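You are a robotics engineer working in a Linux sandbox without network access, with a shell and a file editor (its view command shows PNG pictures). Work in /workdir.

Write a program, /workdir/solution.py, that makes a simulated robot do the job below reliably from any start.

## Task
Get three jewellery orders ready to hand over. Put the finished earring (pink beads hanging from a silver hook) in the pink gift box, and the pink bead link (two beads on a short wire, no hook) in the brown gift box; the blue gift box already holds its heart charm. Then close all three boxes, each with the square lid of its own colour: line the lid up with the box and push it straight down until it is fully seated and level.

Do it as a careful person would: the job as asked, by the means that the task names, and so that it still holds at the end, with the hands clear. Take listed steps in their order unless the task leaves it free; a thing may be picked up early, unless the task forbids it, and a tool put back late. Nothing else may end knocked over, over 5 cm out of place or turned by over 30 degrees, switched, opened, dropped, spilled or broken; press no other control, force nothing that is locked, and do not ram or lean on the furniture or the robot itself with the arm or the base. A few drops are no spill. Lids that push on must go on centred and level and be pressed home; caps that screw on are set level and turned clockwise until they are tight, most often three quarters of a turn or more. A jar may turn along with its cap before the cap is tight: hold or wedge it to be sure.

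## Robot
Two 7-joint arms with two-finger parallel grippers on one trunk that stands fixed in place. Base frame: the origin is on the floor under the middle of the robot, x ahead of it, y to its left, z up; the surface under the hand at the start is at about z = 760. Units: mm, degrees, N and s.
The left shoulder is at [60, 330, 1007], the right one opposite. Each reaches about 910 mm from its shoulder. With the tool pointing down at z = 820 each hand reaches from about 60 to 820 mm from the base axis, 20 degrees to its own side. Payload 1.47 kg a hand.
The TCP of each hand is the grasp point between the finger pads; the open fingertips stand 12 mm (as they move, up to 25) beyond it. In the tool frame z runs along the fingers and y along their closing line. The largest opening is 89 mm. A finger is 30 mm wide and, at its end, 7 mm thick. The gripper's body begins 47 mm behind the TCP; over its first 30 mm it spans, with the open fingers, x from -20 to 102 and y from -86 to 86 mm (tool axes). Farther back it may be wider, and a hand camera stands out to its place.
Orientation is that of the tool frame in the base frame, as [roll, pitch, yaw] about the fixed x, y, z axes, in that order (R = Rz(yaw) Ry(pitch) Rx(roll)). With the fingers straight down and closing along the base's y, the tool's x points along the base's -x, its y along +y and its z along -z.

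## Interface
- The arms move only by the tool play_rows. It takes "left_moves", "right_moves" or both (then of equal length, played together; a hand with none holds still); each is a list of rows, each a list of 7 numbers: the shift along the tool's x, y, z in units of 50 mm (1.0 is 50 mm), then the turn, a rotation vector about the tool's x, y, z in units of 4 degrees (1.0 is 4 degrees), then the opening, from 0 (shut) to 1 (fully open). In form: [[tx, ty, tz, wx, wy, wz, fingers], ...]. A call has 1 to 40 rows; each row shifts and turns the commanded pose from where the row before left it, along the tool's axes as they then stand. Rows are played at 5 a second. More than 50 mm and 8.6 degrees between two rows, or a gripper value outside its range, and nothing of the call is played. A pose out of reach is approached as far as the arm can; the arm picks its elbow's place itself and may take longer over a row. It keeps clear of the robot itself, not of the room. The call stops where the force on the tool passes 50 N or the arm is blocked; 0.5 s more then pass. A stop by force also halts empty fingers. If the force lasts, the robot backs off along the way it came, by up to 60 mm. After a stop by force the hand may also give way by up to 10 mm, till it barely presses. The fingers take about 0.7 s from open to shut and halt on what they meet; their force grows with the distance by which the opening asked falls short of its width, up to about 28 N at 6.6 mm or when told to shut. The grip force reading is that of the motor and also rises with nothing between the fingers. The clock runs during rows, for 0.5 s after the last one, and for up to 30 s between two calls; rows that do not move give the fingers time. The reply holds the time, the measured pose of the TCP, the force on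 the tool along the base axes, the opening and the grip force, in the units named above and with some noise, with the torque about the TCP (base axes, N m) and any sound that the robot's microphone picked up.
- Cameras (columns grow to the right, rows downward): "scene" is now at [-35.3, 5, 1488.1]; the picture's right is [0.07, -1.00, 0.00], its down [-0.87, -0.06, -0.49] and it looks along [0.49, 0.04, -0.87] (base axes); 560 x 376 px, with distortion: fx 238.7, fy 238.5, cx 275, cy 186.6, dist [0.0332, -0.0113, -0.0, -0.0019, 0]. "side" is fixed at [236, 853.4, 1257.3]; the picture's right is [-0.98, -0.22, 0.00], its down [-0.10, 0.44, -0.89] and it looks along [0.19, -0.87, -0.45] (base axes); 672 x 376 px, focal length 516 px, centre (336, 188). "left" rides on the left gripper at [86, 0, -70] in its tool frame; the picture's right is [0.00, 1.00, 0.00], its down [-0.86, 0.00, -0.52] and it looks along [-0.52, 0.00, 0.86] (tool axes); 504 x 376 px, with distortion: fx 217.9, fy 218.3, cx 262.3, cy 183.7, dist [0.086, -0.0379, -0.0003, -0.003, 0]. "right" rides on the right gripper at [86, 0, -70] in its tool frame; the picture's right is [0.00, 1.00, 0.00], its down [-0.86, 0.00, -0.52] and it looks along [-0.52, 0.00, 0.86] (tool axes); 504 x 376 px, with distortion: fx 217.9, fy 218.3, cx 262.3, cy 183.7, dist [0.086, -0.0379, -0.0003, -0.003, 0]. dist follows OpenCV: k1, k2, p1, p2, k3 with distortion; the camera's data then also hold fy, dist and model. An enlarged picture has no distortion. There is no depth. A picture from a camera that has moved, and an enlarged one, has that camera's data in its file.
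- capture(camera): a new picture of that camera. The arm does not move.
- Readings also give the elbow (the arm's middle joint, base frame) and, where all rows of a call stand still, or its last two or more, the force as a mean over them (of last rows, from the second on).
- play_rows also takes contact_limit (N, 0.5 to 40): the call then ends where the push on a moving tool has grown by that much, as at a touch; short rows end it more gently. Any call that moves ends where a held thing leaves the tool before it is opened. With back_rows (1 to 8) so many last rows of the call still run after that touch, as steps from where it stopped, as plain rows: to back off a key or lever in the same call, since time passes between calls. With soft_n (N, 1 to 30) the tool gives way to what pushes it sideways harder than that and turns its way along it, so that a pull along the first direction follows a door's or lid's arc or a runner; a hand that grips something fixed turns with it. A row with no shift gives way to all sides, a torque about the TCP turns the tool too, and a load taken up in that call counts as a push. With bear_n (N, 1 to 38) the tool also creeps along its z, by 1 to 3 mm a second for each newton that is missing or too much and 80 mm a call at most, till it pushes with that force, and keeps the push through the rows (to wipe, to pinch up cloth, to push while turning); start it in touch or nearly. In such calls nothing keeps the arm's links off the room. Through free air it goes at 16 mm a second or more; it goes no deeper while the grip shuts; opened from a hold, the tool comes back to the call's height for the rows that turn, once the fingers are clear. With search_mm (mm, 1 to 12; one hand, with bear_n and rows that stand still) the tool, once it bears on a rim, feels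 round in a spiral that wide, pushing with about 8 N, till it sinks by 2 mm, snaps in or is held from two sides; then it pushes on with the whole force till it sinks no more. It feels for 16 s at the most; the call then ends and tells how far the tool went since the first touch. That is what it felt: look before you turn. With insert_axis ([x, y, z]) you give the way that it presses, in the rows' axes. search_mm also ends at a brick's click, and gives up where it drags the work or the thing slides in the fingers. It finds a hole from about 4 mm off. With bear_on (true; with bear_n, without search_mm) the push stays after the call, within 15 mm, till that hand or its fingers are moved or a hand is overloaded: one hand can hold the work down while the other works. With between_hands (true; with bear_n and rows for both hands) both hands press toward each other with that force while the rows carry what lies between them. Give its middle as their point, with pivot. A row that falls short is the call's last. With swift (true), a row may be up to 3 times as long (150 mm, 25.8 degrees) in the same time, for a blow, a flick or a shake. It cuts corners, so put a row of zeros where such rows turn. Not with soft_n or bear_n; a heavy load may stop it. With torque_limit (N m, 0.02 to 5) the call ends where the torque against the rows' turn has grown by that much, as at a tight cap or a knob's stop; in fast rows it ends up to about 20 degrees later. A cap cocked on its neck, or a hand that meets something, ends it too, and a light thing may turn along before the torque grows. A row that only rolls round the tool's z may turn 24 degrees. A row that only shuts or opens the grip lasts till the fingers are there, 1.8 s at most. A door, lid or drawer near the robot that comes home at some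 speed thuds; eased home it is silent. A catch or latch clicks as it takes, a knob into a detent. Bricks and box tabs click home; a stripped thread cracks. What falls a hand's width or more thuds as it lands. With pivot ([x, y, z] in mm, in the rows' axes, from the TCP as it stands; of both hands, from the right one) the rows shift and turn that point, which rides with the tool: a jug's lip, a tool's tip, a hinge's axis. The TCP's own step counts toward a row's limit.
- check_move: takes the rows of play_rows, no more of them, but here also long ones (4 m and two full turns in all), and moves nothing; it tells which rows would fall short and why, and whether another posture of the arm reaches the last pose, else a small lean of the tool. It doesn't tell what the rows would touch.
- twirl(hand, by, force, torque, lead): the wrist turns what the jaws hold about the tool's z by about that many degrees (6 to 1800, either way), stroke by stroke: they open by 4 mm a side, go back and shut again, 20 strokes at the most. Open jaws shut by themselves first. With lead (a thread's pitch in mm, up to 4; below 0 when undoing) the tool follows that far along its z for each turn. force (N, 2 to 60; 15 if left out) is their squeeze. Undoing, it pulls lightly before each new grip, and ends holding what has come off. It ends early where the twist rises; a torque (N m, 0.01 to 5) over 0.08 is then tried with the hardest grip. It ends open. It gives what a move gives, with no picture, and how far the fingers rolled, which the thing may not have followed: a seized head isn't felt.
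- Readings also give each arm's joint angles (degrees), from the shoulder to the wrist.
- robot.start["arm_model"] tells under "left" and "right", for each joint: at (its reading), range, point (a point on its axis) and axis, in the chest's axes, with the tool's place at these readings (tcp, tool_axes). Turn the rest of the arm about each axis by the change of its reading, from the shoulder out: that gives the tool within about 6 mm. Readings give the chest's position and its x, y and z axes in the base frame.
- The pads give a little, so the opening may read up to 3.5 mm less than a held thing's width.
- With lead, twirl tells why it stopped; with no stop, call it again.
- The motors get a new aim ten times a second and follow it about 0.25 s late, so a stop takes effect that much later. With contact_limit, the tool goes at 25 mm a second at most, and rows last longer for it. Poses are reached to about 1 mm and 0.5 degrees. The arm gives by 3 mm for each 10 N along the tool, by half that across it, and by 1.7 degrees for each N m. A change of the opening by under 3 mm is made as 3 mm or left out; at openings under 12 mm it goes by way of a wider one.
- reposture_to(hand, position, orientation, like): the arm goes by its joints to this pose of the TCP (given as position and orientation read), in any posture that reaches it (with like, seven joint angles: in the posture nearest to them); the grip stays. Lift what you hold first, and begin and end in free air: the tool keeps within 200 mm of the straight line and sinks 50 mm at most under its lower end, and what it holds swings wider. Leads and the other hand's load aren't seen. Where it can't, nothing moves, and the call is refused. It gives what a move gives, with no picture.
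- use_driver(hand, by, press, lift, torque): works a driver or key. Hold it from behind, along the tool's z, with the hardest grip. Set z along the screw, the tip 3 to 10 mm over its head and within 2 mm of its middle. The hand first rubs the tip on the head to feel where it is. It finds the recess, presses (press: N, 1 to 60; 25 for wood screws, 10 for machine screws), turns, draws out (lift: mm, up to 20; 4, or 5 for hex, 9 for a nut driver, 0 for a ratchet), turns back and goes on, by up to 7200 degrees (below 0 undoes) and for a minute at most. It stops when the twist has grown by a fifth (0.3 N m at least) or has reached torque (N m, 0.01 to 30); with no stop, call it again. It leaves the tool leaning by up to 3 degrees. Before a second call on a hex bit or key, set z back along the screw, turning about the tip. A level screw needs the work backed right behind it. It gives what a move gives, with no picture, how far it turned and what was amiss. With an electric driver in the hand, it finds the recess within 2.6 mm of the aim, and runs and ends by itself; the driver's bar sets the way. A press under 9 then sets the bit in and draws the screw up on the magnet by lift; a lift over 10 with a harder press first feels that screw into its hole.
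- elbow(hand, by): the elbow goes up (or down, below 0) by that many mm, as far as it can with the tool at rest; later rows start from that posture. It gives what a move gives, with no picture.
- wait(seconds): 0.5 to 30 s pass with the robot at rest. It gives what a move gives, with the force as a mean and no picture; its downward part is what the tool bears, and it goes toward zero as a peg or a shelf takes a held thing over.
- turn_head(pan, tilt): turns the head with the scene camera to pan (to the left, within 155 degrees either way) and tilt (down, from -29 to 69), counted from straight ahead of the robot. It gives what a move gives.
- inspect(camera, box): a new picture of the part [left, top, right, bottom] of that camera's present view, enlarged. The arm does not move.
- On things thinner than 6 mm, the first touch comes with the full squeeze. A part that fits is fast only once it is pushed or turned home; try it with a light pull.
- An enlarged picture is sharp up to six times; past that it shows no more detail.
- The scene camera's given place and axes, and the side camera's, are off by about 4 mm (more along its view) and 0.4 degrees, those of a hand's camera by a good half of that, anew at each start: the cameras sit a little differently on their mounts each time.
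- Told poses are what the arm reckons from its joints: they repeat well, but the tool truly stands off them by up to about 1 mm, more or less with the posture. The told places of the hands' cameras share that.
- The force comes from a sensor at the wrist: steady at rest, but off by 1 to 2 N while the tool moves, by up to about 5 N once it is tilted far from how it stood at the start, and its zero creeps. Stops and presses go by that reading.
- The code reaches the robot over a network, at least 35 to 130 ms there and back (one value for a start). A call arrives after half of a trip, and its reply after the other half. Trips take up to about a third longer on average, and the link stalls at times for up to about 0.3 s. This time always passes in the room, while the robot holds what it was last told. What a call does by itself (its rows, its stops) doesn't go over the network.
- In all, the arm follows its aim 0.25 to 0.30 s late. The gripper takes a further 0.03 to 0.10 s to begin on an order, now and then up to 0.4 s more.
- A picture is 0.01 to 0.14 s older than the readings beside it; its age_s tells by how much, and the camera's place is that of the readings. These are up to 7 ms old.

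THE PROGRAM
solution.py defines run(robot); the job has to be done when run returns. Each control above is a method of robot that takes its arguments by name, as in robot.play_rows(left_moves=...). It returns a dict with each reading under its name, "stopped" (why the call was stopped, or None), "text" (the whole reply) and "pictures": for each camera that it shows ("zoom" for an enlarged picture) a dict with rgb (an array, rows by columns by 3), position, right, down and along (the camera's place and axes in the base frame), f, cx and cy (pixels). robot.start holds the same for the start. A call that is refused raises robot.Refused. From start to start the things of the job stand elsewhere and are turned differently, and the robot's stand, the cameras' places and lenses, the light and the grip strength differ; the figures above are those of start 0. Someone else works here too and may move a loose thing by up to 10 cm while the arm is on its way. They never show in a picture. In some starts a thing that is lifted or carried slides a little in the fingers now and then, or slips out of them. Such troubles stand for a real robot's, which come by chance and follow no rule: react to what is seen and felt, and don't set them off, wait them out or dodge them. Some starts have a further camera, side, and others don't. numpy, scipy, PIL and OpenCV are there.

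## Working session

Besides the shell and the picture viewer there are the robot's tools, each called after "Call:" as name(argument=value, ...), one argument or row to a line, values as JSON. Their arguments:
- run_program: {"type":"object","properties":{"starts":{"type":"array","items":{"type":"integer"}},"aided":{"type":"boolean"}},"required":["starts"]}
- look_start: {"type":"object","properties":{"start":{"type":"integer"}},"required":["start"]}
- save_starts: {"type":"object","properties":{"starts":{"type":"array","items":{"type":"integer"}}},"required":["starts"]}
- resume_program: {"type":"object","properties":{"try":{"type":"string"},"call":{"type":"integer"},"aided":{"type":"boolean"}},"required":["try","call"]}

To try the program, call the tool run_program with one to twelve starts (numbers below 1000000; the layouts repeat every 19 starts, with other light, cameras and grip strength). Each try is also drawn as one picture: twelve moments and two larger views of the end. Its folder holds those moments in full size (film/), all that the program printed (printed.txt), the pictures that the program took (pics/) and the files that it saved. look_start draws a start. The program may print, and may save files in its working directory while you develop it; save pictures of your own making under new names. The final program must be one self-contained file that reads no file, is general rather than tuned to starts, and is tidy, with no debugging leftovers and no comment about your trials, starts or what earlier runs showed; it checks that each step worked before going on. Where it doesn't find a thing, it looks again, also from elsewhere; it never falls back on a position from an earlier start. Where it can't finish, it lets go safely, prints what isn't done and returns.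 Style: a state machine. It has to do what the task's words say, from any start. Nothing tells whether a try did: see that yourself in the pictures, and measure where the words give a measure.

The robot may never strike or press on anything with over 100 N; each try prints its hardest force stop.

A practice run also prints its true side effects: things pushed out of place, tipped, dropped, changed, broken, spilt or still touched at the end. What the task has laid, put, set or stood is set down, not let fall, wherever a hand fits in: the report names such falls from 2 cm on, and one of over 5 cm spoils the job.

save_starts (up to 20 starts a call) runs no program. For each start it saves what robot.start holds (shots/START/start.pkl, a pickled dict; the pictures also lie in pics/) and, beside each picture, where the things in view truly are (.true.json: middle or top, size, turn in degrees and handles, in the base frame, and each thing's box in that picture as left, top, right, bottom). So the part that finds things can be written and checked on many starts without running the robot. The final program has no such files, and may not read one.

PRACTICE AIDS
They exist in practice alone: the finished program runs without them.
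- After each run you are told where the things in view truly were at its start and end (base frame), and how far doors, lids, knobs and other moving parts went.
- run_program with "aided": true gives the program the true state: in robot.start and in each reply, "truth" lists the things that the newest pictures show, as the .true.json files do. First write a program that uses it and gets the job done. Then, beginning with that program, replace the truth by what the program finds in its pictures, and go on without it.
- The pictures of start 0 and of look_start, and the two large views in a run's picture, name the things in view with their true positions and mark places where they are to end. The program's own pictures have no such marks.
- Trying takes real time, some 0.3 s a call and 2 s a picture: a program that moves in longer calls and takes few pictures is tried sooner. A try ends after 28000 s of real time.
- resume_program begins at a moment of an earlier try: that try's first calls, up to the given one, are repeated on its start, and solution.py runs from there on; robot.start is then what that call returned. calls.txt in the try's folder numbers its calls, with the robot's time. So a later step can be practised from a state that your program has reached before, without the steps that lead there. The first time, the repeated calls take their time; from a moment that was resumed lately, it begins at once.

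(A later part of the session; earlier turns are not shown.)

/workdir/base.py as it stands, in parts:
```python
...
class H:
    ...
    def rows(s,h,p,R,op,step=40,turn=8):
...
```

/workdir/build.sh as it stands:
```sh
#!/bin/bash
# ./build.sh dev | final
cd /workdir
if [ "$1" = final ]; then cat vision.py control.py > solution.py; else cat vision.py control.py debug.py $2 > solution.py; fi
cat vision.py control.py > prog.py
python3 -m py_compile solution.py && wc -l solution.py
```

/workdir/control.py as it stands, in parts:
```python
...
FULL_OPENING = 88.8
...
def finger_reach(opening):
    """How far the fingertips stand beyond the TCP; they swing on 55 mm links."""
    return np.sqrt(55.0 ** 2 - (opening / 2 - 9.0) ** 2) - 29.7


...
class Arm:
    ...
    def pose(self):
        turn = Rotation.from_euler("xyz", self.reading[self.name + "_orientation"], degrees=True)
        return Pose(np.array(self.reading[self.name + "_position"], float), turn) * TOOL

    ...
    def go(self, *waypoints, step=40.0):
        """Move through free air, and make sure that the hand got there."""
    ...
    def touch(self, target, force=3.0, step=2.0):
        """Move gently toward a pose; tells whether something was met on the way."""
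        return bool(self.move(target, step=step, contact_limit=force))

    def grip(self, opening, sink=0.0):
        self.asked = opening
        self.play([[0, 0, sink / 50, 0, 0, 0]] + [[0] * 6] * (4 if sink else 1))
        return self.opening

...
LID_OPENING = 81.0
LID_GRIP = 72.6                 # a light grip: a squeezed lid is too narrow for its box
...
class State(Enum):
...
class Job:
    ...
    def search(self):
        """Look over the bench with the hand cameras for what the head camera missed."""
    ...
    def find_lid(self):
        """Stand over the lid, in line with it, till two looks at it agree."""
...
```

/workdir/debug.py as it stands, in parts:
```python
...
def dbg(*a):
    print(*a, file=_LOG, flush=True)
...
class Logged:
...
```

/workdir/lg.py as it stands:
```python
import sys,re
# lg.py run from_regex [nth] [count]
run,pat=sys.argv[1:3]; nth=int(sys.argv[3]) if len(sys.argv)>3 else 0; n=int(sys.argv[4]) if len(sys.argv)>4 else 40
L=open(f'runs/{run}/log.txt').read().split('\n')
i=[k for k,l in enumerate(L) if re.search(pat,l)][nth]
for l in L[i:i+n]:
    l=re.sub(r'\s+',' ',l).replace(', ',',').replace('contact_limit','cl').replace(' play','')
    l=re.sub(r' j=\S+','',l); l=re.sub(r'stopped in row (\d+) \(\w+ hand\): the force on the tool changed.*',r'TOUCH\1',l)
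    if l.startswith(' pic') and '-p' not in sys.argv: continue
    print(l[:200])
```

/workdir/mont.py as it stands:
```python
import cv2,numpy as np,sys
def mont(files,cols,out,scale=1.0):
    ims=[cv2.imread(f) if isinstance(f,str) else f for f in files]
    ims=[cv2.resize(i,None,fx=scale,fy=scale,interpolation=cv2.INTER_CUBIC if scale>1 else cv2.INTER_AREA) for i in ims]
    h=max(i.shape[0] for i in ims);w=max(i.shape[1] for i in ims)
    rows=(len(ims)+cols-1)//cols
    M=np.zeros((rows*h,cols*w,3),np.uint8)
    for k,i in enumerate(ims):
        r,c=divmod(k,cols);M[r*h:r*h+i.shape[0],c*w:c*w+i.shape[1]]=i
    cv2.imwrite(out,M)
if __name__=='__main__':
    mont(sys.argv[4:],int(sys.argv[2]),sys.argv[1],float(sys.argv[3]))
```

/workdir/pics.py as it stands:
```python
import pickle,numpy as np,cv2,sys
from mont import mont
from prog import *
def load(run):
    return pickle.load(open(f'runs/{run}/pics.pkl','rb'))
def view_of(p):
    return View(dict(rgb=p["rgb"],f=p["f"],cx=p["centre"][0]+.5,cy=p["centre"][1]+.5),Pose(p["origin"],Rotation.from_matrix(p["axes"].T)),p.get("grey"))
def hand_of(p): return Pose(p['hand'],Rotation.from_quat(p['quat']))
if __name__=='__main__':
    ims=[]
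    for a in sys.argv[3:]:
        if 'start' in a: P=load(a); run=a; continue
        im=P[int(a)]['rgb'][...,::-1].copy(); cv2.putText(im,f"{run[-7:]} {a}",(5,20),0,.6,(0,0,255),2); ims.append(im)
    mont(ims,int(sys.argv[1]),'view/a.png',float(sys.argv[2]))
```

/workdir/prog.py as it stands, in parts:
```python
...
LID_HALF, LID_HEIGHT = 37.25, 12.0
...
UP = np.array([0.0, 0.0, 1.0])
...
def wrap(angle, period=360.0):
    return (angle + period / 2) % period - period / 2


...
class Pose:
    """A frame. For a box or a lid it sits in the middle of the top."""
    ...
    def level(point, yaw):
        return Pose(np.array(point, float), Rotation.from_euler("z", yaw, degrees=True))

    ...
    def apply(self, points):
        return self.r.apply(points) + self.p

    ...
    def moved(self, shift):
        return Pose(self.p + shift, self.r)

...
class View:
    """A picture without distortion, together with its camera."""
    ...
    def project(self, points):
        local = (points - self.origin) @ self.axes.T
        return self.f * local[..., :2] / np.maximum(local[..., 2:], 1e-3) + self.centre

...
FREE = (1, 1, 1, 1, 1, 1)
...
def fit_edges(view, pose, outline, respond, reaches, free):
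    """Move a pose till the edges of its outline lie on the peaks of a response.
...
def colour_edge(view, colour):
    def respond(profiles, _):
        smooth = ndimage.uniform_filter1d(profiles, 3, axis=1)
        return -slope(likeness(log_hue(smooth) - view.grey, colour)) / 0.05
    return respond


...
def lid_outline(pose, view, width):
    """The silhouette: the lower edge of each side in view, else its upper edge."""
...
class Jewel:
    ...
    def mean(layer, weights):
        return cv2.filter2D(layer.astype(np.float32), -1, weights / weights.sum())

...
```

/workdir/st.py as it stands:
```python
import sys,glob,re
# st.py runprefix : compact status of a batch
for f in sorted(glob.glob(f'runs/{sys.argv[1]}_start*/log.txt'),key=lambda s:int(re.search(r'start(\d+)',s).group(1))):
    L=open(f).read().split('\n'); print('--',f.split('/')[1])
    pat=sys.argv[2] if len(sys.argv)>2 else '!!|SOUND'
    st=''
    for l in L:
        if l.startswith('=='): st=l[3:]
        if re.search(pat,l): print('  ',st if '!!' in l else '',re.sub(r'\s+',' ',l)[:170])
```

View /workdir/view/a.png

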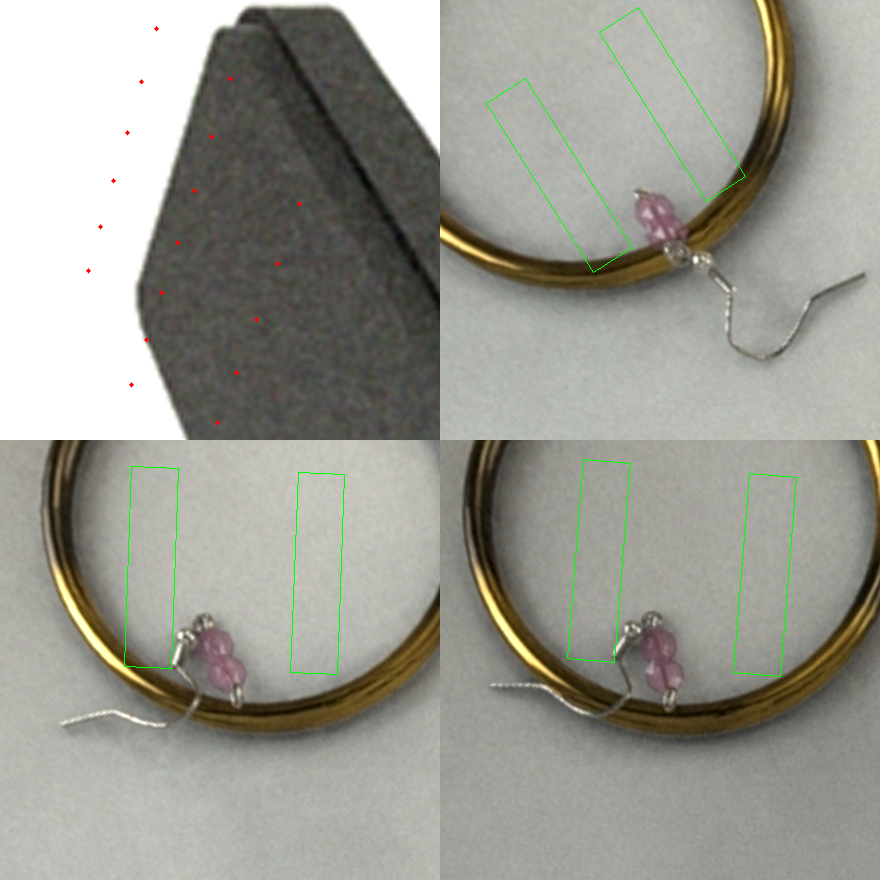

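```bash
cd /workdir && python3 lg.py 017_start10 "== find_lid .'brown" 0 100 | grep -v "^ boxes\|^ leads\|repo" | sed -E 's/ T=\[[^]]*\]//' | cut -c1-150
```

```text
== find_lid ['brown']
 134.0 r n=7 pos=[448.5,39.0,835.3] rpy=[-0.3,0.3,-30.4] F=[-0.8,-0.2,0.1] op=88.8/0.0 
 sight_lid find_lid 55 (446.79 43.18 772.26 | -0.29 -0.00 59.54)
 135.1 r n=1 pos=[447.9,43.1,822.9] rpy=[0.0,-0.1,-30.3] F=[-0.1,0.5,0.1] op=88.8/0.1 
 sight_lid find_lid 55 (446.77 43.57 772.43 | -0.38 -0.03 59.64)
 lid (446.77 43.57 772.43 | 0.03 -0.38 -30.36)
== pick_lid ['brown']
 136.5 r n=2 pos=[447.7,43.3,822.9] rpy=[0.0,-0.1,-30.3] F=[-0.1,0.3,0.1] op=80.7/0.1 
 137.3 r n=1 pos=[446.8,43.1,815.1] rpy=[0.1,-0.1,-30.3] F=[-0.1,0.2,-0.1] op=80.7/0.1 
 139.0 r n=5 {'cl': 3.0} pos=[446.9,43.5,794.7] rpy=[0.0,-0.2,-30.3] F=[-0.2,0.4,-0.2] op=80.7/0.0 
 140.6 r n=5 {'cl': 3.0} pos=[447.0,43.4,780.4] rpy=[-0.2,0.3,-30.8] F=[-0.3,0.4,-0.4] op=80.7/0.1 
 142.6 r n=2 pos=[447.0,43.4,780.9] rpy=[-0.2,0.3,-30.8] F=[-0.1,0.3,-0.1] op=72.9/0.1 stopped in row 2 (right hand): the held thing left the tool; th
 143.8 r n=3 pos=[446.5,43.4,796.1] rpy=[-0.2,0.3,-30.8] F=[0.1,0.2,-0.4] op=72.9/0.7 
== align_lid ['brown']
 146.5 r n=10 pos=[495.2,-157.5,819.9] rpy=[-0.1,-0.2,-78.6] F=[-0.5,0.0,0.4] op=72.9/0.9 
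 fit_lid (495.21 -157.61 811.58 | -0.05 0.25 -78.52) share 1.00 len 214
 sight_box 50 (483.73 -110.91 785.76 | 0.00 0.00 11.55)
 147.5 r n=1 pos=[492.5,-150.0,820.7] rpy=[0.0,0.4,-78.7] F=[0.0,-0.3,-0.3] op=72.9/0.7 
 fit_lid (492.53 -150.19 812.39 | -0.15 -0.35 -78.60) share 1.00 len 214
 sight_box 50 (483.92 -110.77 785.83 | 0.00 0.00 11.45)
 148.9 r n=3 pos=[483.3,-111.0,818.0] rpy=[-0.1,-0.2,-78.5] F=[-0.5,-0.1,0.3] op=72.9/0.1 
 150.0 r n=2 pos=[484.1,-109.7,808.9] rpy=[-0.1,-0.2,-78.5] F=[0.4,0.1,-0.3] op=72.9/0.6 
 152.2 r n=8 pos=[483.9,-110.9,809.0] rpy=[0.4,-0.3,-79.0] F=[-0.1,0.2,-0.3] op=72.9/0.0 
 154.5 r n=8 pos=[484.2,-111.4,809.7] rpy=[-0.1,-0.2,-78.5] F=[0.4,-0.7,0.2] op=72.9/0.2 
 156.5 r n=7 pos=[483.9,-110.0,808.8] rpy=[0.4,-0.3,-78.0] F=[-0.1,0.1,0.1] op=72.9/0.6 
 158.8 r n=8 pos=[483.6,-110.7,808.9] rpy=[-0.1,-0.2,-78.5] F=[0.0,0.0,0.0] op=72.9/0.2 
 SETTLE [ 0.19 1.01 -0.24] [-0.07 -0.3 -0.24] (0.01 -0.28 -0.24 | -0.05 0.25 0.15)
 SHIFT (0.01 -0.02 0.14 | -0.04 0.09 -0.02) 0.22 share 0.97
 box (483.92 -110.77 785.83 | 0.00 0.00 -78.55) in_hand (0.14 -0.00 -8.31 | -0.15 0.05 0.10)
== push_lid ['brown']
 160.3 r n=4 {'cl': 4.0} pos=[483.8,-110.7,802.2] rpy=[-0.1,-0.2,-78.5] F=[-0.3,0.0,0.1] op=72.9/0.4 
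 SHIFT (0.06 -0.03 0.15 | 0.06 0.44 -0.02) 0.48 share 0.97
 161.8 r n=4 {'cl': 4.0} pos=[483.9,-110.3,796.1] rpy=[-0.1,-0.2,-79.0] F=[-0.1,0.2,0.5] op=72.9/0.3 
 163.2 r n=2 pos=[483.9,-110.4,796.1] rpy=[-0.1,-0.2,-79.0] F=[-0.1,0.2,0.1] op=78.9/0.1 
 164.7 r n=4 pos=[483.6,-111.2,844.4] rpy=[-0.2,-0.1,-79.0] F=[0.1,-0.3,-0.2] op=78.9/0.1 
== press_lid ['brown']
 166.3 r n=2 pos=[483.7,-110.7,844.5] rpy=[-0.1,-0.2,-79.0] F=[0.0,0.2,-0.1] op=0.0/21.3 
 167.2 r n=1 pos=[484.1,-110.7,826.5] rpy=[0.0,0.3,-78.4] F=[-0.1,0.1,0.2] op=0.0/21.8 
 170.4 r n=13 {'cl': 3.0} pos=[484.2,-111.4,811.8] rpy=[-0.1,-0.1,-78.5] F=[-0.2,-0.5,1.4] op=0.0/21.3 TOUCH13
 172.6 r n=8 {'bear_n': 12.0} pos=[485.5,-110.6,810.9] rpy=[-0.3,0.0,-78.5] F=[-2.1,-2.6,11.5] op=0.0/21.8 
 173.8 r n=3 pos=[482.8,-111.6,821.4] rpy=[0.3,-0.3,-78.5] F=[0.1,0.1,-0.2] op=0.0/20.7 
== check_lid ['brown']
 175.2 r n=3 pos=[494.8,-169.5,845.2] rpy=[0.1,0.1,-78.8] F=[-0.1,0.0,0.3] op=88.8/0.1 
 sight_lid check_lid 55 (483.85 -110.56 785.94 | -3.40 0.27 11.03)
!! setback the lid is not seated
== find_lid ['brown']
 176.4 r n=2 pos=[496.4,-169.4,849.2] rpy=[0.0,0.1,-78.8] F=[0.0,0.1,-0.1] op=88.8/0.0 
 sight_lid find_lid 55 (484.06 -110.34 786.29 | -3.71 0.09 11.07)
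 177.4 r n=1 pos=[494.7,-169.4,836.7] rpy=[0.1,0.1,-78.8] F=[-0.4,-0.3,-0.2] op=88.8/0.1 
 sight_lid find_lid 55 (484.07 -110.51 786.03 | -3.28 -0.05 11.13)
 lid (484.07 -110.51 786.03 | 0.05 -3.28 -78.87)
== pick_lid ['brown']
 178.9 r n=2 pos=[494.9,-169.6,837.0] rpy=[0.1,0.1,-78.8] F=[-0.2,0.1,0.3] op=80.7/0.1 
 180.1 r n=2 pos=[483.6,-107.1,829.1] rpy=[-0.1,3.3,-79.2] F=[-0.4,0.0,0.2] op=80.7/0.1 
 181.7 r n=5 {'cl': 3.0} pos=[484.5,-109.3,808.0] rpy=[-0.2,3.3,-78.7] F=[0.2,0.3,0.1] op=80.7/0.1 
 183.3 r n=5 {'cl': 3.0} pos=[484.1,-110.8,794.4] rpy=[-0.2,3.3,-78.8] F=[-0.1,-0.1,0.3] op=80.7/0.1 
 184.6 r n=2 pos=[484.1,-110.8,794.5] rpy=[-0.2,3.3,-78.8] F=[-0.3,-0.2,0.1] op=73.1/0.4 
 185.9 r n=3 pos=[483.9,-110.6,809.1] rpy=[-0.2,3.3,-78.8] F=[-0.2,-0.3,-0.1] op=72.9/0.3 
== align_lid ['brown']
 187.1 r n=3 pos=[495.0,-156.7,821.1] rpy=[-0.1,-0.2,-78.8] F=[-0.2,0.1,0.1] op=72.9/0.1 
 fit_lid (494.87 -156.06 814.48 | -0.11 3.40 -78.72) share 1.00 len 210
 sight_box 50 (484.02 -110.43 785.79 | 0.00 0.00 11.28)
 188.2 r n=1 pos=[492.4,-150.2,819.7] rpy=[0.1,0.3,-78.8] F=[-0.3,0.2,0.1] op=72.9/0.0 
 fit_lid (492.25 -149.60 813.07 | -0.27 2.90 -78.74) share 1.00 len 210
 sight_box 50 (483.80 -110.35 785.73 | 0.00 0.00 11.15)
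 189.6 r n=3 pos=[483.8,-111.0,816.5] rpy=[0.0,2.9,-78.8] F=[-0.5,0.0,-0.3] op=72.9/0.0 
 190.6 r n=2 pos=[484.2,-110.3,807.4] rpy=[0.0,3.4,-78.8] F=[0.2,-0.2,0.0] op=72.9/0.5 
 192.9 r n=8 pos=[483.6,-110.9,807.5] rpy=[0.2,3.9,-78.8] F=[-0.4,-0.2,0.4] op=72.9/0.4 
 195.1 r n=8 pos=[483.8,-110.6,807.8] rpy=[-1.0,2.7,-78.9] F=[-0.2,-0.4,0.1] op=72.9/0.5 
 SETTLE [0.3 0.26 0.02] [-0.18 0.22 0.43] (-0.02 -0.05 0.42 | 0.83 0.50 0.02)
 SHIFT (0.06 -0.02 0.13 | -0.04 0.09 -0.02) 0.21 share 0.84
 box (483.80 -110.35 785.73 | 0.00 0.00 -78.85) in_hand (-0.66 -0.02 -6.63 | -0.17 3.20 0.06)
== push_lid ['brown']
 196.7 r n=4 {'cl': 4.0} pos=[483.5,-110.0,802.0] rpy=[-1.0,2.7,-78.8] F=[0.0,-0.1,0.5] op=72.9/0.3 
 SHIFT (-0.19 0.07 -0.59 | -0.74 -1.09 -0.02) 1.79 share 0.95
 198.2 r n=4 pos=[484.6,-110.3,813.6] rpy=[-1.1,2.7,-78.9] F=[-0.2,-0.1,0.0] op=72.9/0.4 
!! setback the lid caught on the rim
== align_lid ['brown']
 199.4 r n=3 pos=[494.2,-157.0,818.6] rpy=[-0.1,-0.1,-78.8] F=[-0.3,-0.1,-0.2] op=72.9/0.4 
 fit_lid (494.11 -156.08 811.25 | -0.79 2.15 -78.72) share 1.00 len 212
 sight_box 50 (484.28 -109.39 786.10 | 0.00 0.00 11.24)
 200.6 r n=1 pos=[492.7,-148.8,818.3] rpy=[0.5,-0.1,-78.9] F=[0.1,-0.1,-0.1] op=72.9/0.2 
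 fit_lid (492.52 -147.92 810.99 | -1.39 2.16 -78.85) share 1.00 len 212
 sight_box 50 (484.57 -109.99 785.75 | 0.00 0.00 11.33)
 202.0 r n=3 pos=[484.9,-111.3,816.9] rpy=[-1.1,2.0,-78.6] F=[0.4,-0.2,0.0] op=72.9/0.1 
```

```bash
cd /workdir && cat > t16.py <<'E'
from pics import *
import sys
def draw(v,pose,im,col,k):
    for a,b,_ in lid_outline(pose,v,74.5):
        for t in np.linspace(0,1,9):
            c=(v.project(pose.apply(a+(b-a)*t))+.5)*k; cv2.circle(im,tuple(int(x) for x in c),1,col,-1)
P=load('017_start10')
i=[k for k,p in enumerate(P) if 'check_lid' in p['names']][1]
v=view_of(P[i]); k=1.8
im=cv2.resize(P[i]['rgb'][...,::-1],None,fx=k,fy=k,interpolation=cv2.INTER_CUBIC)
lid=find_lid(v,'brown',np.array([400,-200]),np.array([570,-25]),FREE)
draw(v,lid,im,(0,0,255),k); draw(v,Pose.level([483.9,-110.8,787.5],-78.55),im,(0,255,0),k)
cv2.imwrite('view/a.png',im)
E
python3 t16.py
```

```text
(no output)
```

View /workdir/view/a.png

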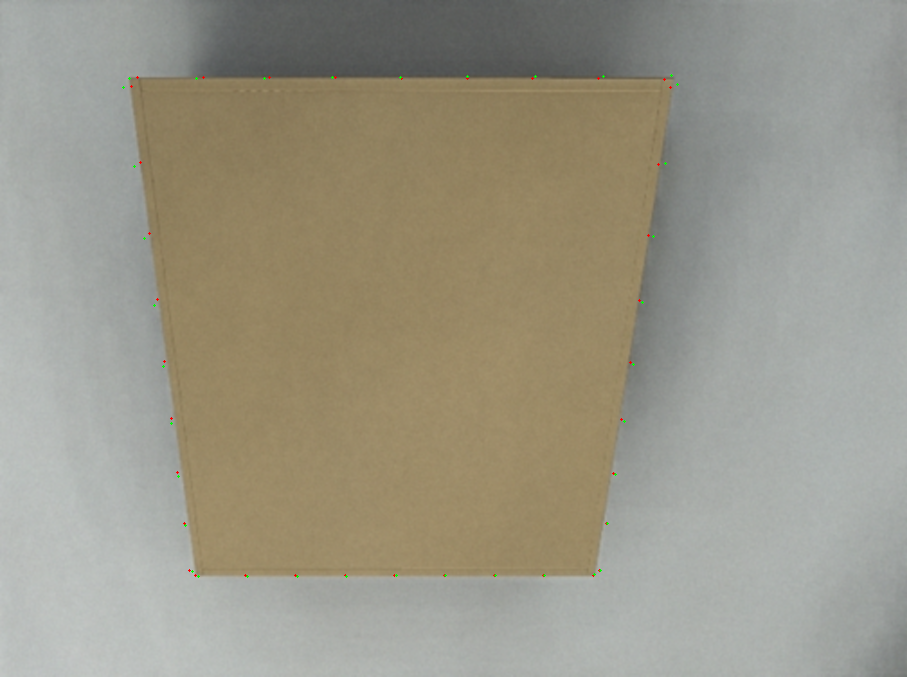

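```bash
cd /workdir && cat > t17.py <<'E'
from pics import *
import re,glob,prog
def cases():
    out=[]
    for f in sorted(glob.glob('runs/01[3789]_start*/log.txt')+glob.glob('runs/02*_start*/log.txt')):
        run=f.split('/')[1]; P=load(run); col=None; pic=None
        st=pickle.load(open(f'shots/{int(run.split("start")[1])%19}/start.pkl','rb'))
        for l in open(f):
            m=re.match(r"== (\w+) \['(\w+)'",l)
            if m: col=m.group(2)
            m=re.match(r"\s+pic (\d+)",l)
            if m: pic=int(m.group(1))
            m=re.match(r"\s+sight_lid (\w+) 55 \((\S+) (\S+) (\S+) \| (\S+) (\S+) (\S+)\)",l)
            if m:
                p=P[pic]
                if 'grey' not in p: p['grey']=View(st['pictures'][p['arm']]).grey
                out.append((run,pic,m.group(1),col,np.array(m.groups()[1:],float),p))
    return out
if __name__=='__main__':
    C=cases(); print(len(C))
    R={}
    for run,pic,who,col,old,p in C:
        v=view_of(p); z=772 if old[2]<779 else 787.5
        g=Pose.level([old[0]+1.5,old[1]-1,z+2],old[5]+1)
        o=partial(lid_outline,width=74.5)
        rough=fit_edges(v,g,o,colour_edge(v,col),(6,3.6,2),FREE).pose
        res={'rough':rough}
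        for name,reaches in (('1,.7',(1,.7)),('1.5,1,.7',(1.5,1,.7)),('2,1,.7',(2,1,.7)),('3,1.5,.7',(3,1.5,.7))):
            res[name]=fit_edges(v,rough,o,any_edge,reaches,FREE).pose
        for k,q in res.items(): R.setdefault((k,z),[]).append((q.p[2]-z,q.tilt,run,pic))
    for (k,z),a in sorted(R.items(),key=lambda e:e[0][::-1]):
        dz=np.array([e[0] for e in a]);t=np.array([e[1] for e in a])
        print(z,k,len(a),'dz %.2f+-%.2f max %.2f'%(dz.mean(),dz.std(),np.abs(dz).max()),'tilt %.2f'%np.median(t),np.sort(t)[::-1][:5].round(2),a[np.argmax(t)][2:])
E
python3 t17.py
```

```text
170
772 1,.7 115 dz 0.09+-0.37 max 1.31 tilt 0.28 [1.   0.81 0.61 0.57 0.5 ] ('013_start15', 14)
772 1.5,1,.7 115 dz 0.10+-0.38 max 1.31 tilt 0.28 [1.29 1.06 1.   0.81 0.7 ] ('017_start3', 20)
772 2,1,.7 115 dz 0.10+-0.38 max 1.31 tilt 0.28 [1.3  1.03 1.   0.81 0.72] ('017_start3', 20)
772 3,1.5,.7 115 dz 0.11+-0.37 max 1.27 tilt 0.28 [1.5  1.29 1.21 1.04 0.98] ('017_start9', 12)
772 rough 115 dz 0.36+-0.45 max 1.26 tilt 0.49 [1.02 1.   0.98 0.95 0.93] ('017_start12', 22)
787.5 1,.7 55 dz 0.10+-0.60 max 1.56 tilt 0.36 [3.71 3.41 3.28 2.82 0.74] ('017_start10', 28)
787.5 1.5,1,.7 55 dz 0.10+-0.60 max 1.56 tilt 0.36 [3.72 3.39 3.28 2.86 0.74] ('017_start10', 28)
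787.5 2,1,.7 55 dz 0.10+-0.60 max 1.56 tilt 0.36 [3.72 3.4  3.28 2.89 0.74] ('017_start10', 28)
787.5 3,1.5,.7 55 dz 0.08+-0.57 max 1.56 tilt 0.33 [3.72 3.41 3.28 0.74 0.73] ('017_start10', 28)
787.5 rough 55 dz 0.29+-0.64 max 1.79 tilt 0.32 [3.57 3.53 3.23 3.2  1.34] ('017_start10', 28)
```

```bash
cd /workdir && cat > t18.py <<'E'
from t17 import *
C=cases(); rows=[]
for run,pic,who,col,old,p in C:
    v=view_of(p); z=772 if old[2]<779 else 787.5
    hy=hand_of(p).yaw
    g=Pose.level([old[0],old[1],z],hy+wrap(old[5]-hy,90))
    best=[]
    for w in np.arange(72.5,75.6,.25):
        o=partial(lid_outline,width=w)
        f=fit_edges(v,g,o,any_edge,(2,1,.7),FREE)
        # residual
        f2=fit_edges(v,f.pose,o,any_edge,(.7,),FREE)
        best.append((f2.share,w,f2.pose))
    ok=[b for b in best if b[0]>=max(c[0] for c in best)-.01]
    w=np.mean([b[1] for b in ok]); b=min(best,key=lambda b:abs(b[1]-w))
    rows.append((z,run,pic,col,w,len(ok),b[2].p[2],b[2].tilt))
for z in (772,787.5):
    W=np.array([r[4] for r in rows if r[0]==z]); print(z,W.mean().round(2),W.std().round(2),np.sort(W)[:12].round(2))
for r in rows:
    if r[1]=='017_start10' or r[4]<74: print(r[1:4],np.round(r[4:],2))
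E
python3 t18.py
```

```text
772 74.63 0.35 [73.   73.5  73.62 73.7  73.88 73.88 74.   74.12 74.25 74.38 74.38 74.38]
787.5 74.49 0.41 [72.75 73.12 73.25 73.25 74.38 74.38 74.38 74.38 74.38 74.5  74.5  74.5 ]
('013_start5', 33, 'blue') [7.2750e+01 3.0000e+00 7.9084e+02 6.6000e-01]
('017_start10', 14, 'pink') [7.500e+01 5.000e+00 7.716e+02 5.000e-01]
('017_start10', 15, 'pink') [7.4880e+01 6.0000e+00 7.7178e+02 5.7000e-01]
('017_start10', 20, 'pink') [7.4620e+01 4.0000e+00 7.8782e+02 1.7000e-01]
('017_start10', 21, 'brown') [ 75.5    1.   770.79   1.72]
('017_start10', 22, 'brown') [7.3880e+01 2.0000e+00 7.7342e+02 4.7000e-01]
('017_start10', 27, 'brown') [7.3250e+01 3.0000e+00 7.8707e+02 6.3000e-01]
('017_start10', 28, 'brown') [7.3120e+01 4.0000e+00 7.8772e+02 2.3000e-01]
('017_start10', 29, 'brown') [7.3250e+01 5.0000e+00 7.8713e+02 6.4000e-01]
('017_start10', 42, 'blue') [ 75.25   3.   770.96   0.82]
('017_start10', 43, 'blue') [7.4500e+01 9.0000e+00 7.7216e+02 2.6000e-01]
('017_start10', 44, 'blue') [7.4500e+01 9.0000e+00 7.7232e+02 3.8000e-01]
('017_start10', 45, 'blue') [7.4380e+01 8.0000e+00 7.7231e+02 5.1000e-01]
('017_start10', 50, 'blue') [7.4620e+01 4.0000e+00 7.8754e+02 7.2000e-01]
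('017_start11', 27, 'blue') [7.3500e+01 3.0000e+00 7.7395e+02 5.5000e-01]
('017_start13', 33, 'blue') [7.370e+01 1.000e+01 7.723e+02 3.200e-01]
('017_start3', 20, 'pink') [ 73.     5.   774.7    0.91]
('017_start7', 17, 'pink') [7.3620e+01 2.0000e+00 7.7369e+02 5.3000e-01]
('017_start8', 12, 'pink') [ 73.88   4.   772.86   1.2 ]
```

```bash
cd /workdir && python3 lg.py 017_start10 "== push_lid .'brown" 2 62 | grep -v "^ boxes\|^ leads\|repo" | sed -E 's/ T=\[[^]]*\]//' | cut -c1-150; python3 st.py 017 "held thing" | cut -c1-100
```

```text
== push_lid ['brown']
 209.1 r n=4 {'cl': 4.0} pos=[485.0,-110.3,802.1] rpy=[0.0,2.3,-78.8] F=[0.0,-0.1,0.3] op=73.1/1.5 
 SHIFT (0.42 0.21 0.61 | -2.27 0.67 -0.07) 2.56 share 0.91
 210.6 r n=4 pos=[484.8,-110.4,814.3] rpy=[-0.1,2.3,-78.8] F=[-0.2,-0.1,-0.1] op=73.1/0.9 
!! setback the lid caught on the rim
== align_lid ['brown']
 211.8 r n=3 pos=[495.6,-156.8,819.7] rpy=[0.0,0.2,-78.8] F=[0.0,0.4,0.3] op=73.1/1.2 
 fit_lid (495.83 -156.43 812.69 | -3.15 2.56 -78.78) share 1.00 len 212
 sight_box 50 (484.67 -111.63 785.95 | 0.00 0.00 11.90)
 212.8 r n=1 pos=[493.3,-150.7,819.5] rpy=[0.2,0.1,-78.0] F=[0.0,0.0,0.0] op=73.1/0.4 
 fit_lid (493.52 -150.31 812.48 | -3.34 2.65 -77.98) share 1.00 len 213
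 sight_box 50 (484.65 -111.53 785.73 | 0.00 0.00 11.87)
 214.3 r n=3 pos=[484.1,-112.0,816.7] rpy=[-2.9,2.6,-78.3] F=[0.3,-0.3,0.1] op=73.1/1.0 
 215.3 r n=2 pos=[483.6,-111.9,807.6] rpy=[-3.4,2.7,-78.3] F=[-0.2,-0.1,-0.2] op=73.1/0.4 
 SETTLE [-0.29 -0.19 -0.12] [ 0.12 -0.32 -0.11] (0.13 -0.41 -0.11 | 0.26 0.04 0.00)
 SHIFT (0.01 -0.06 0.11 | -0.02 0.09 -0.01) 0.18 share 0.92
 box (484.65 -111.53 785.73 | 0.00 0.00 -78.13) in_hand (-0.35 0.32 -7.02 | -3.14 2.75 0.03)
== push_lid ['brown']
 216.9 r n=4 {'cl': 4.0} pos=[483.4,-111.8,801.8] rpy=[-3.4,2.7,-78.3] F=[-0.1,-0.2,0.5] op=72.9/0.2 
 SHIFT (-0.11 -0.37 0.33 | 2.92 -0.43 0.47) 2.56 share 0.56
 218.4 r n=4 pos=[484.1,-111.7,813.8] rpy=[-3.5,2.7,-78.3] F=[-0.3,0.0,0.2] op=72.9/0.4 
!! setback the lid caught on the rim
== recover ['brown']
 221.4 r n=12 pos=[499.6,20.5,830.9] rpy=[0.2,-0.4,-0.2] F=[0.2,0.0,0.0] op=72.9/0.2 
 224.3 r n=11 {'cl': 3.0} pos=[499.2,19.9,795.9] rpy=[0.2,-0.3,-0.3] F=[0.0,-0.2,0.9] op=72.9/0.1 TOUCH11
 225.4 r n=9 {'cl': 3.0} pos=[499.4,20.2,795.9] rpy=[0.3,-0.3,-0.3] F=[0.0,-0.2,1.2] op=73.1/0.5 TOUCH3
 226.7 r n=2 pos=[499.4,20.2,795.9] rpy=[0.2,-0.3,-0.3] F=[0.1,-0.1,0.3] op=81.2/0.0 
== survey ['blue']
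 228.1 r n=4 pos=[499.0,19.5,929.7] rpy=[-0.3,0.1,-0.4] F=[-0.1,-0.1,0.1] op=81.2/0.1 
 229.9 r n=6 pos=[420.1,-187.8,1000.7] rpy=[-0.2,0.3,-0.3] F=[-0.2,-0.1,0.6] op=88.8/0.2 
== choose ['blue']
== find_lid ['blue']
 237.2 l n=9 pos=[364.3,335.1,835.2] rpy=[0.1,-0.3,27.8] F=[0.0,-0.2,0.2] op=88.8/0.1 
 sight_lid find_lid 55 (362.61 341.24 772.10 | 0.27 0.15 27.80)
 238.3 l n=1 pos=[362.6,340.7,822.7] rpy=[-0.3,0.0,27.8] F=[-0.2,-0.3,0.2] op=88.8/0.0 
 sight_lid find_lid 55 (362.61 341.27 772.16 | 0.21 0.16 27.79)
 lid (362.61 341.27 772.16 | 0.21 0.16 27.79)
== pick_lid ['blue']
 239.7 l n=2 pos=[362.8,340.7,822.9] rpy=[-0.3,0.1,27.8] F=[-0.2,-0.3,0.2] op=80.7/0.1 
 240.6 l n=1 pos=[362.8,341.9,815.0] rpy=[0.2,-0.2,27.8] F=[-0.2,-0.3,0.1] op=80.7/0.1 
 242.2 l n=5 {'cl': 3.0} pos=[362.5,341.0,793.5] rpy=[0.2,-0.2,27.8] F=[-0.3,-0.3,0.1] op=80.7/0.0 
 243.8 l n=5 {'cl': 3.0} pos=[363.4,341.1,780.5] rpy=[-0.1,0.3,27.8] F=[0.5,-0.2,0.0] op=80.7/0.1 
 245.7 l n=2 pos=[362.6,340.8,781.1] rpy=[0.0,0.4,27.9] F=[0.2,-0.4,0.5] op=73.6/13.8 
 246.3 l n=3 pos=[362.4,341.4,784.2] rpy=[-0.1,0.4,27.8] F=[-0.4,-0.2,-0.2] op=74.1/3.3 stopped in row 1 (left hand): the held thing left the tool; th
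!! setback the left arm was stopped: stopped in row 1 (left hand): the held thing left the tool; the commanded pose is now the measured one
== recover ['blue']
 247.6 l n=3 pos=[362.9,340.6,830.7] rpy=[-0.1,0.1,27.9] F=[-0.3,-0.3,-0.1] op=74.1/3.4 
 250.4 l n=11 {'cl': 3.0} pos=[363.0,341.1,789.9] rpy=[-0.2,0.1,27.8] F=[0.0,-0.1,-0.1] op=74.1/2.7 
 252.5 l n=6 {'cl': 3.0} pos=[362.7,341.0,780.2] rpy=[-0.1,0.1,27.8] F=[-0.1,-0.4,0.3] op=74.1/3.3 TOUCH6
 253.9 l n=2 pos=[362.8,341.0,780.2] rpy=[-0.1,0.1,27.8] F=[-0.1,-0.4,0.3] op=82.8/0.0 
== survey ['blue']
 255.3 l n=4 pos=[362.3,341.2,929.9] rpy=[0.0,0.2,27.9] F=[-0.1,0.1,0.0] op=82.8/0.1 
-- 017_start0
     134.1 play r n=2 pos=[345.4, -160.5, 780.2] rpy=[0.2, 0.0, -20.0] F=[0.1, 0.3, 0.4] T=[-0.03, 0
-- 017_start3
-- 017_start6
-- 017_start7
-- 017_start8
-- 017_start9
-- 017_start10
     142.6 play r n=2 pos=[447.0, 43.4, 780.9] rpy=[-0.2, 0.3, -30.8] F=[-0.1, 0.3, -0.1] T=[-0.04, 
     246.3 play l n=3 pos=[362.4, 341.4, 784.2] rpy=[-0.1, 0.4, 27.8] F=[-0.4, -0.2, -0.2] T=[0.05, 
   pick_lid ['blue'] !! setback the left arm was stopped: stopped in row 1 (left hand): the held thi
-- 017_start11
-- 017_start12
-- 017_start13
```

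```bash
cd /workdir && cat > t19.py <<'E'
import re,glob,sys
for f in sorted(sum((glob.glob(f'runs/{r}_start*/log.txt') for r in sys.argv[1:]),[])):
    L=open(f).read().split('\n'); out=[]
    for i,l in enumerate(L):
        if l.startswith('== pick_lid'):
            ops=[]
            for m in L[i+1:i+14]:
                g=re.search(r'op=(\S+)',m)
                if g and float(g.group(1).split('/')[0])<76: ops.append(g.group(1)+('!' if 'held thing' in m else ''))
            out.append(l[14:17]+' '+' '.join(ops[:3]))
    print(f.split('/')[1][:11].ljust(11),' | '.join(out))
E
python3 t19.py 013 017
```

```text
013_start1  pin 74.0/2.2 74.0/2.7 74.0/2.0 | bro 74.0/2.5 74.0/2.9 74.0/2.5 | blu 74.4/3.4 74.4/2.7 74.4/3.2
013_start12 pin 74.5/2.3 74.5/2.6 74.2/2.5 | pin 74.2/2.9 74.2/2.2 74.2/3.2 | pin 74.2/2.6 74.2/2.6 74.2/2.5 | pin 74.2/2.1 74.2/2.5 74.2/2.7 | bro 74.2/2.5 74.2/2.4 74.2/2.3 | blu 74.2/2.6 74.2/2.5 74.2/2.7
013_start15 pin 74.0/3.2 74.0/2.8 74.0/2.8 | bro 74.0/2.7 74.0/2.9 74.0/3.2 | blu 74.0/3.3 74.0/2.6 74.0/3.5
013_start16 pin 73.9/3.6 73.9/3.2 73.9/3.2 | bro 73.9/2.8 73.9/2.9 73.9/3.0 | blu 73.9/2.6 73.9/2.3 73.9/2.9
013_start2  pin 74.0/2.9 74.0/3.1 74.0/3.3 | bro 74.0/2.4 74.0/2.9 74.0/2.4 | blu 74.0/2.5 74.0/2.6 74.0/3.0
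013_start4  pin 74.0/1.9 74.0/2.2 74.0/2.3 | bro 74.0/3.0 74.0/2.6 74.0/2.6 | blu 74.4/2.2 74.4/2.1 74.4/2.4
013_start5  pin 74.0/2.2 74.0/2.4 74.0/2.1 | bro 74.5/2.3 74.5/2.8 74.0/2.4 | blu 74.0/1.9 74.0/1.7 74.0/1.8
013_start7  bro 74.1/3.2 74.1/3.5 74.1/2.9 | blu 74.1/2.8 74.1/2.7 73.0/0.1! | blu 74.1/2.7 74.1/3.1 74.1/3.4
017_start0  pin 73.9/2.6 73.9/3.6 73.9/2.5 | bro 73.9/2.1! 73.7/4.5 73.7/4.3 | blu 73.9/2.9 73.9/2.9 73.9/3.2
017_start10 pin 74.1/3.5 74.1/3.0 74.1/2.9 | bro 72.9/0.1! 72.9/0.7 72.9/0.9 | bro 73.1/0.4 72.9/0.3 72.9/0.1 | blu 73.6/13.8 74.1/3.3! 74.1/3.4 | blu 74.1/3.0 74.1/3.1 74.1/3.1
017_start11 pin 73.9/2.6 73.9/2.1 73.9/2.3 | bro 73.9/2.3 73.9/2.8 73.9/3.1 | blu 73.9/2.2 73.9/2.5 73.9/1.9
017_start12 pin 74.2/3.2 74.2/2.9 74.2/3.0 | bro 74.2/2.6 74.2/3.1 74.2/2.2 | blu 74.2/2.8 74.2/2.6 74.2/2.5
017_start13 pin 73.9/3.3 73.9/2.8 73.9/2.4 | bro 73.9/2.8 73.9/3.8 73.9/3.5 | blu 73.9/2.4 73.9/2.4 73.9/2.4
017_start3  pin 73.8/3.4 73.8/3.4 73.8/3.5 | bro 73.8/2.7 73.8/1.9 73.8/2.9 | blu 73.8/2.8 73.8/3.8 73.8/3.3
017_start6  bro 74.1/3.0 74.1/2.6 74.1/3.0 | blu 74.1/3.3 74.1/3.3 74.1/3.2
017_start7  pin 74.1/2.8 74.1/2.8 74.1/3.1 | bro 74.1/2.5 74.1/3.2 74.1/2.9 | blu 74.1/2.5 74.5/0.0 74.1/2.9
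017_start8  pin 74.0/2.7 74.0/2.7 74.0/3.4 | bro 74.0/2.9 74.0/2.1 74.0/3.0 | blu 74.0/2.5 74.0/3.2 74.0/2.4
017_start9  pin 74.0/2.7 74.0/2.2 74.0/3.2 | bro 74.0/2.2 74.0/2.9 74.0/2.7 | blu 74.0/2.3 74.0/1.9 74.0/2.9
```

```bash
cd /workdir && cat > t20.py <<'E'
import re,glob,sys
for f in sorted(sum((glob.glob(f'runs/{r}_start*/log.txt') for r in sys.argv[1:]),[])):
    L=open(f).read().split('\n'); out=[]
    for i,l in enumerate(L):
        if l.startswith('== pick_lid'):
            M=[m for m in L[i+1:i+14] if ' op=' in m]
            for a,m in zip(M,M[1:]):
                g=re.search(r'op=(\S+)',m)
                if float(g.group(1).split('/')[0])<76:
                    out.append('%s %.1fs %s>%s%s'%(l[14:17],float(m.split()[0])-float(a.split()[0]),re.search(r'op=([\d.]+)',a).group(1),g.group(1),'!' if 'held thing' in m else '')); break
    print(f.split('/')[1][:11].ljust(11),' | '.join(out))
E
python3 t20.py 013 017 | cut -c1-150; grep -n -B1 -A2 "held thing" runs/017_start10/calls.txt | cut -c1-400; sed -n 1,3p runs/017_start10/calls.txt | cut -c1-300
```

```text
013_start1  pin 1.1s 80.8>74.0/2.2 | bro 1.2s 80.8>74.0/2.5 | blu 1.2s 80.8>74.4/3.4
013_start12 pin 1.2s 80.6>74.5/2.3 | pin 1.2s 80.6>74.2/2.9 | pin 1.2s 80.6>74.2/2.6 | pin 1.2s 80.6>74.2/2.1 | bro 1.3s 80.6>74.2/2.5 | blu 1.2s 80.6
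013_start15 pin 1.2s 81.5>74.0/3.2 | bro 2.0s 80.8>74.0/2.7 | blu 1.9s 80.8>74.0/3.3
013_start16 pin 1.2s 81.5>73.9/3.6 | bro 1.2s 80.9>73.9/2.8 | blu 1.2s 80.9>73.9/2.6
013_start2  pin 1.2s 80.8>74.0/2.9 | bro 1.2s 80.8>74.0/2.4 | blu 1.2s 80.8>74.0/2.5
013_start4  pin 1.2s 80.8>74.0/1.9 | bro 1.2s 81.6>74.0/3.0 | blu 1.2s 80.8>74.4/2.2
013_start5  pin 1.2s 80.8>74.0/2.2 | bro 1.3s 81.6>74.5/2.3 | blu 1.2s 80.8>74.0/1.9
013_start7  bro 1.3s 80.9>74.1/3.2 | blu 1.2s 80.9>74.1/2.8 | blu 1.2s 80.9>74.1/2.7
017_start0  pin 1.2s 80.9>73.9/2.6 | bro 1.8s 80.9>73.9/2.1! | blu 1.2s 80.9>73.9/2.9
017_start10 pin 1.2s 80.7>74.1/3.5 | bro 2.0s 80.7>72.9/0.1! | bro 1.3s 80.7>73.1/0.4 | blu 1.9s 80.7>73.6/13.8 | blu 1.4s 80.7>74.1/3.0
017_start11 pin 1.2s 80.8>73.9/2.6 | bro 1.3s 81.5>73.9/2.3 | blu 1.3s 80.8>73.9/2.2
017_start12 pin 1.2s 81.7>74.2/3.2 | bro 1.2s 80.6>74.2/2.6 | blu 1.2s 80.6>74.2/2.8
017_start13 pin 1.2s 80.6>73.9/3.3 | bro 1.2s 81.6>73.9/2.8 | blu 1.2s 80.6>73.9/2.4
017_start3  pin 1.2s 80.8>73.8/3.4 | bro 1.2s 80.8>73.8/2.7 | blu 1.2s 81.5>73.8/2.8
017_start6  bro 1.2s 80.7>74.1/3.0 | blu 1.2s 81.6>74.1/3.3
017_start7  pin 1.2s 80.9>74.1/2.8 | bro 1.3s 80.9>74.1/2.5 | blu 1.3s 80.9>74.1/2.5
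017_start8  pin 1.2s 80.8>74.0/2.7 | bro 1.2s 80.8>74.0/2.9 | blu 1.2s 80.8>74.0/2.5
017_start9  pin 1.2s 80.8>74.0/2.7 | bro 1.1s 80.8>74.0/2.2 | blu 1.9s 80.8>74.0/2.3
1 4.2 s reposture_to
2 9.2 s reposture_to
3 10.3 s turn_head
```

```bash
cd /workdir && cat exp_head.py; grep -n "== pick_lid" -A5 runs/017_start9/log.txt | head -8 | cut -c1-120; awk '$2>80 && $2<100' runs/017_start9/calls.txt | tr '\n' ';'
```

```text
def resumed(robot, mounts):
    r = Logged(robot)
    st = dict(robot.start); st["pictures"] = {h: robot.capture(camera=h)["pictures"][h] for h in ("left", "right")}
    r.start = st
    job = Job(r)
    for arm in job.arms:
        if arm.name in mounts:
            arm.mount = Pose(np.array(mounts[arm.name]), arm.mount.r); arm.calibrated = True
        arm.asked = arm.opening
    return job
def run(robot):
    try:
        experiment(robot)
    finally:
        pickle.dump(_PICS, open("pics.pkl", "wb"))
99:== pick_lid ['pink']
100-    102.0 play r n=2  pos=[635.4, -27.5, 820.7] rpy=[0.1, -0.1, -10.7] F=[-0.1, 0.0, -0.2] T=[0.0, -0.02, 0.0] op=80
101-    102.8 play r n=1  pos=[634.4, -26.0, 814.6] rpy=[0.1, -0.1, -10.7] F=[-0.5, 0.3, 0.1] T=[-0.04, -0.07, 0.0] op=8
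102-    104.4 play r n=5 {'contact_limit': 3.0} pos=[634.4, -27.0, 791.7] rpy=[0.1, -0.1, -10.7] F=[-0.1, 0.0, -0.1] T=[
103-    105.9 play r n=5 {'contact_limit': 3.0} pos=[635.4, -27.9, 779.3] rpy=[0.0, 0.4, -10.7] F=[-0.3, 0.0, -0.1] T=[-
104-    107.1 play r n=2  pos=[635.2, -27.5, 779.2] rpy=[-0.2, 0.3, -10.7] F=[-0.3, 0.2, -0.1] T=[-0.02, -0.05, 0.0] op=
--
148:== pick_lid ['brown']
53 80.1 s play_rows;54 81.3 s play_rows;55 82.6 s play_rows;56 84.8 s play_rows;57 85.9 s play_rows;58 87.5 s play_rows;59 88.6 s play_rows;60 88.7 s inspect;61 90.9 s play_rows;62 93.6 s play_rows;63 95.5 s reposture_to;64 99.7 s play_rows;65 99.8 s inspect;
```

```bash
cd /workdir
cat > exp6.py <<'E'

def _pick(self):
    arm = self.arm
    grasp = Pose.level(self.lid.p, self.lid.yaw)
    down = grasp * Pose.level((finger_reach(2 * LID_HALF) + 2.5 - LID_HEIGHT) * UP, 0)
    arm.grip(LID_OPENING); arm.go(down.moved(35 * UP)); arm.touch(down, step=3)
    def raw(rows):
        t = arm.reading["clock"]
        arm.reading = self.robot.play_rows(**{arm.name + "_moves": [[0, 0, z / 50, 0, 0, 0, o / FULL_OPENING] for z, o in rows]})
        return "%.1f:%.1f/%.1f%s" % (arm.reading["clock"] - t, arm.opening, arm.reading[arm.name + "_grasp_force"], "!" if arm.reading["stopped"] else "")
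    g = LID_GRIP
    for name, rows in (("B", [(0.3, g), (-0.3, g), (0, g), (0, g), (0, g)]), ("C", [(0, 76.5), (0, 76.5), (0, g), (0, g)]), ("A", [(0, g), (0, g)])):
        out = []
        for i in range(30):
            out.append(raw(rows)); raw([(0, LID_OPENING), (0, LID_OPENING)])
        dbg("CYC", name, " ".join(out))
    self.todo = []
    return State.FINISH
Job.pick_lid = _pick
def run(robot):
    job = Job(Logged(robot)); job.todo = ["pink"]; job.run()
E
./build.sh dev exp6.py
```

```text
1392 solution.py
```

Call:
run_program(
  starts=[9,3],
)

```text
start 9: the program ran to its end; ended at 275 s after 201 calls; force stops 0; side effects: none; picture: runs/018_start9/film.png
truly, at the start (base frame, mm): gift box middle [483.0, -109.0, 773.0], turned 165.0 degrees; gift box middle [475.0, 80.0, 773.0], turned -61.0 degrees; gift box lid middle [634.0, -26.0, 766.0], turned -11.0 degrees; gift box lid middle [472.0, -212.0, 766.0], turned -105.0 degrees; gift box lid middle [613.0, 420.0, 766.0], turned 3.0 degrees; gift box middle [580.0, 110.0, 773.0], turned -90.0 degrees; heart charm middle [589.0, 110.0, 762.0], turned -90.0 degrees; round-nose pliers handle middle [682.0, -55.0, 766.0], turned to -0.0 degrees (shut 0.0, open 15.0)
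truly, at the end (base frame, mm): gift box middle [483.0, -109.0, 773.0], turned 165.0 degrees; gift box middle [475.0, 80.0, 773.0], turned -61.0 degrees; gift box lid middle [634.0, -27.0, 766.0], turned -11.0 degrees; gift box lid middle [472.0, -212.0, 766.0], turned -105.0 degrees; gift box lid middle [613.0, 420.0, 766.0], turned 3.0 degrees; gift box middle [580.0, 110.0, 773.0], turned -90.0 degrees
truly, parts that move: round-nose pliers handle turns from 0 (shut) to 15 (open) degrees: -0 at the start, -0 to -0 on the way, -0 at the end; flat-nose pliers handle turns from 0 (shut) to 24 (open) degrees: -0 at the start, -0 to -0 on the way, -0 at the end
Both pieces are packed and all three boxes are closed.

start 3: the program ran to its end; ended at 275 s after 201 calls; force stops 0; side effects: none; picture: runs/018_start3/film.png
truly, at the start (base frame, mm): gift box middle [449.0, -136.0, 773.0], turned 149.0 degrees; gift box middle [475.0, 103.0, 773.0], turned -79.0 degrees; gift box lid middle [583.0, -110.0, 766.0], turned 144.0 degrees; gift box lid middle [448.0, -347.0, 766.0], turned -82.0 degrees; gift box lid middle [601.0, 492.0, 766.0], turned -147.0 degrees; gift box middle [580.0, 160.0, 773.0], turned -90.0 degrees; heart charm middle [589.0, 160.0, 762.0], turned -90.0 degrees
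truly, at the end (base frame, mm): gift box middle [449.0, -136.0, 773.0], turned 149.0 degrees; bead earring middle [526.0, -240.0, 761.0], turned 7.0 degrees; gift box middle [475.0, 103.0, 773.0], turned -79.0 degrees; gift box lid middle [582.0, -110.0, 766.0], turned 143.0 degrees; gift box lid middle [448.0, -347.0, 766.0], turned -82.0 degrees; gift box lid middle [601.0, 492.0, 766.0], turned -147.0 degrees; gift box middle [580.0, 160.0, 773.0], turned -90.0 degrees; bead drop middle [531.0, -256.0, 763.0], turned to -60.6 degrees (shut -125.0, open 125.0)
truly, parts that move: bead drop turns from -125 (shut) to 125 (open) degrees: -60.6 at the start, -60.6 to -60.6 on the way, -60.6 at the end; round-nose pliers handle turns from 0 (shut) to 15 (open) degrees: -0 at the start, -0 to -0 on the way, -0 at the end; flat-nose pliers handle turns from 0 (shut) to 24 (open) degrees: -0 at the start, -0 to -0 on the way, -0 at the end
Both pieces are packed and all three boxes are closed.
```

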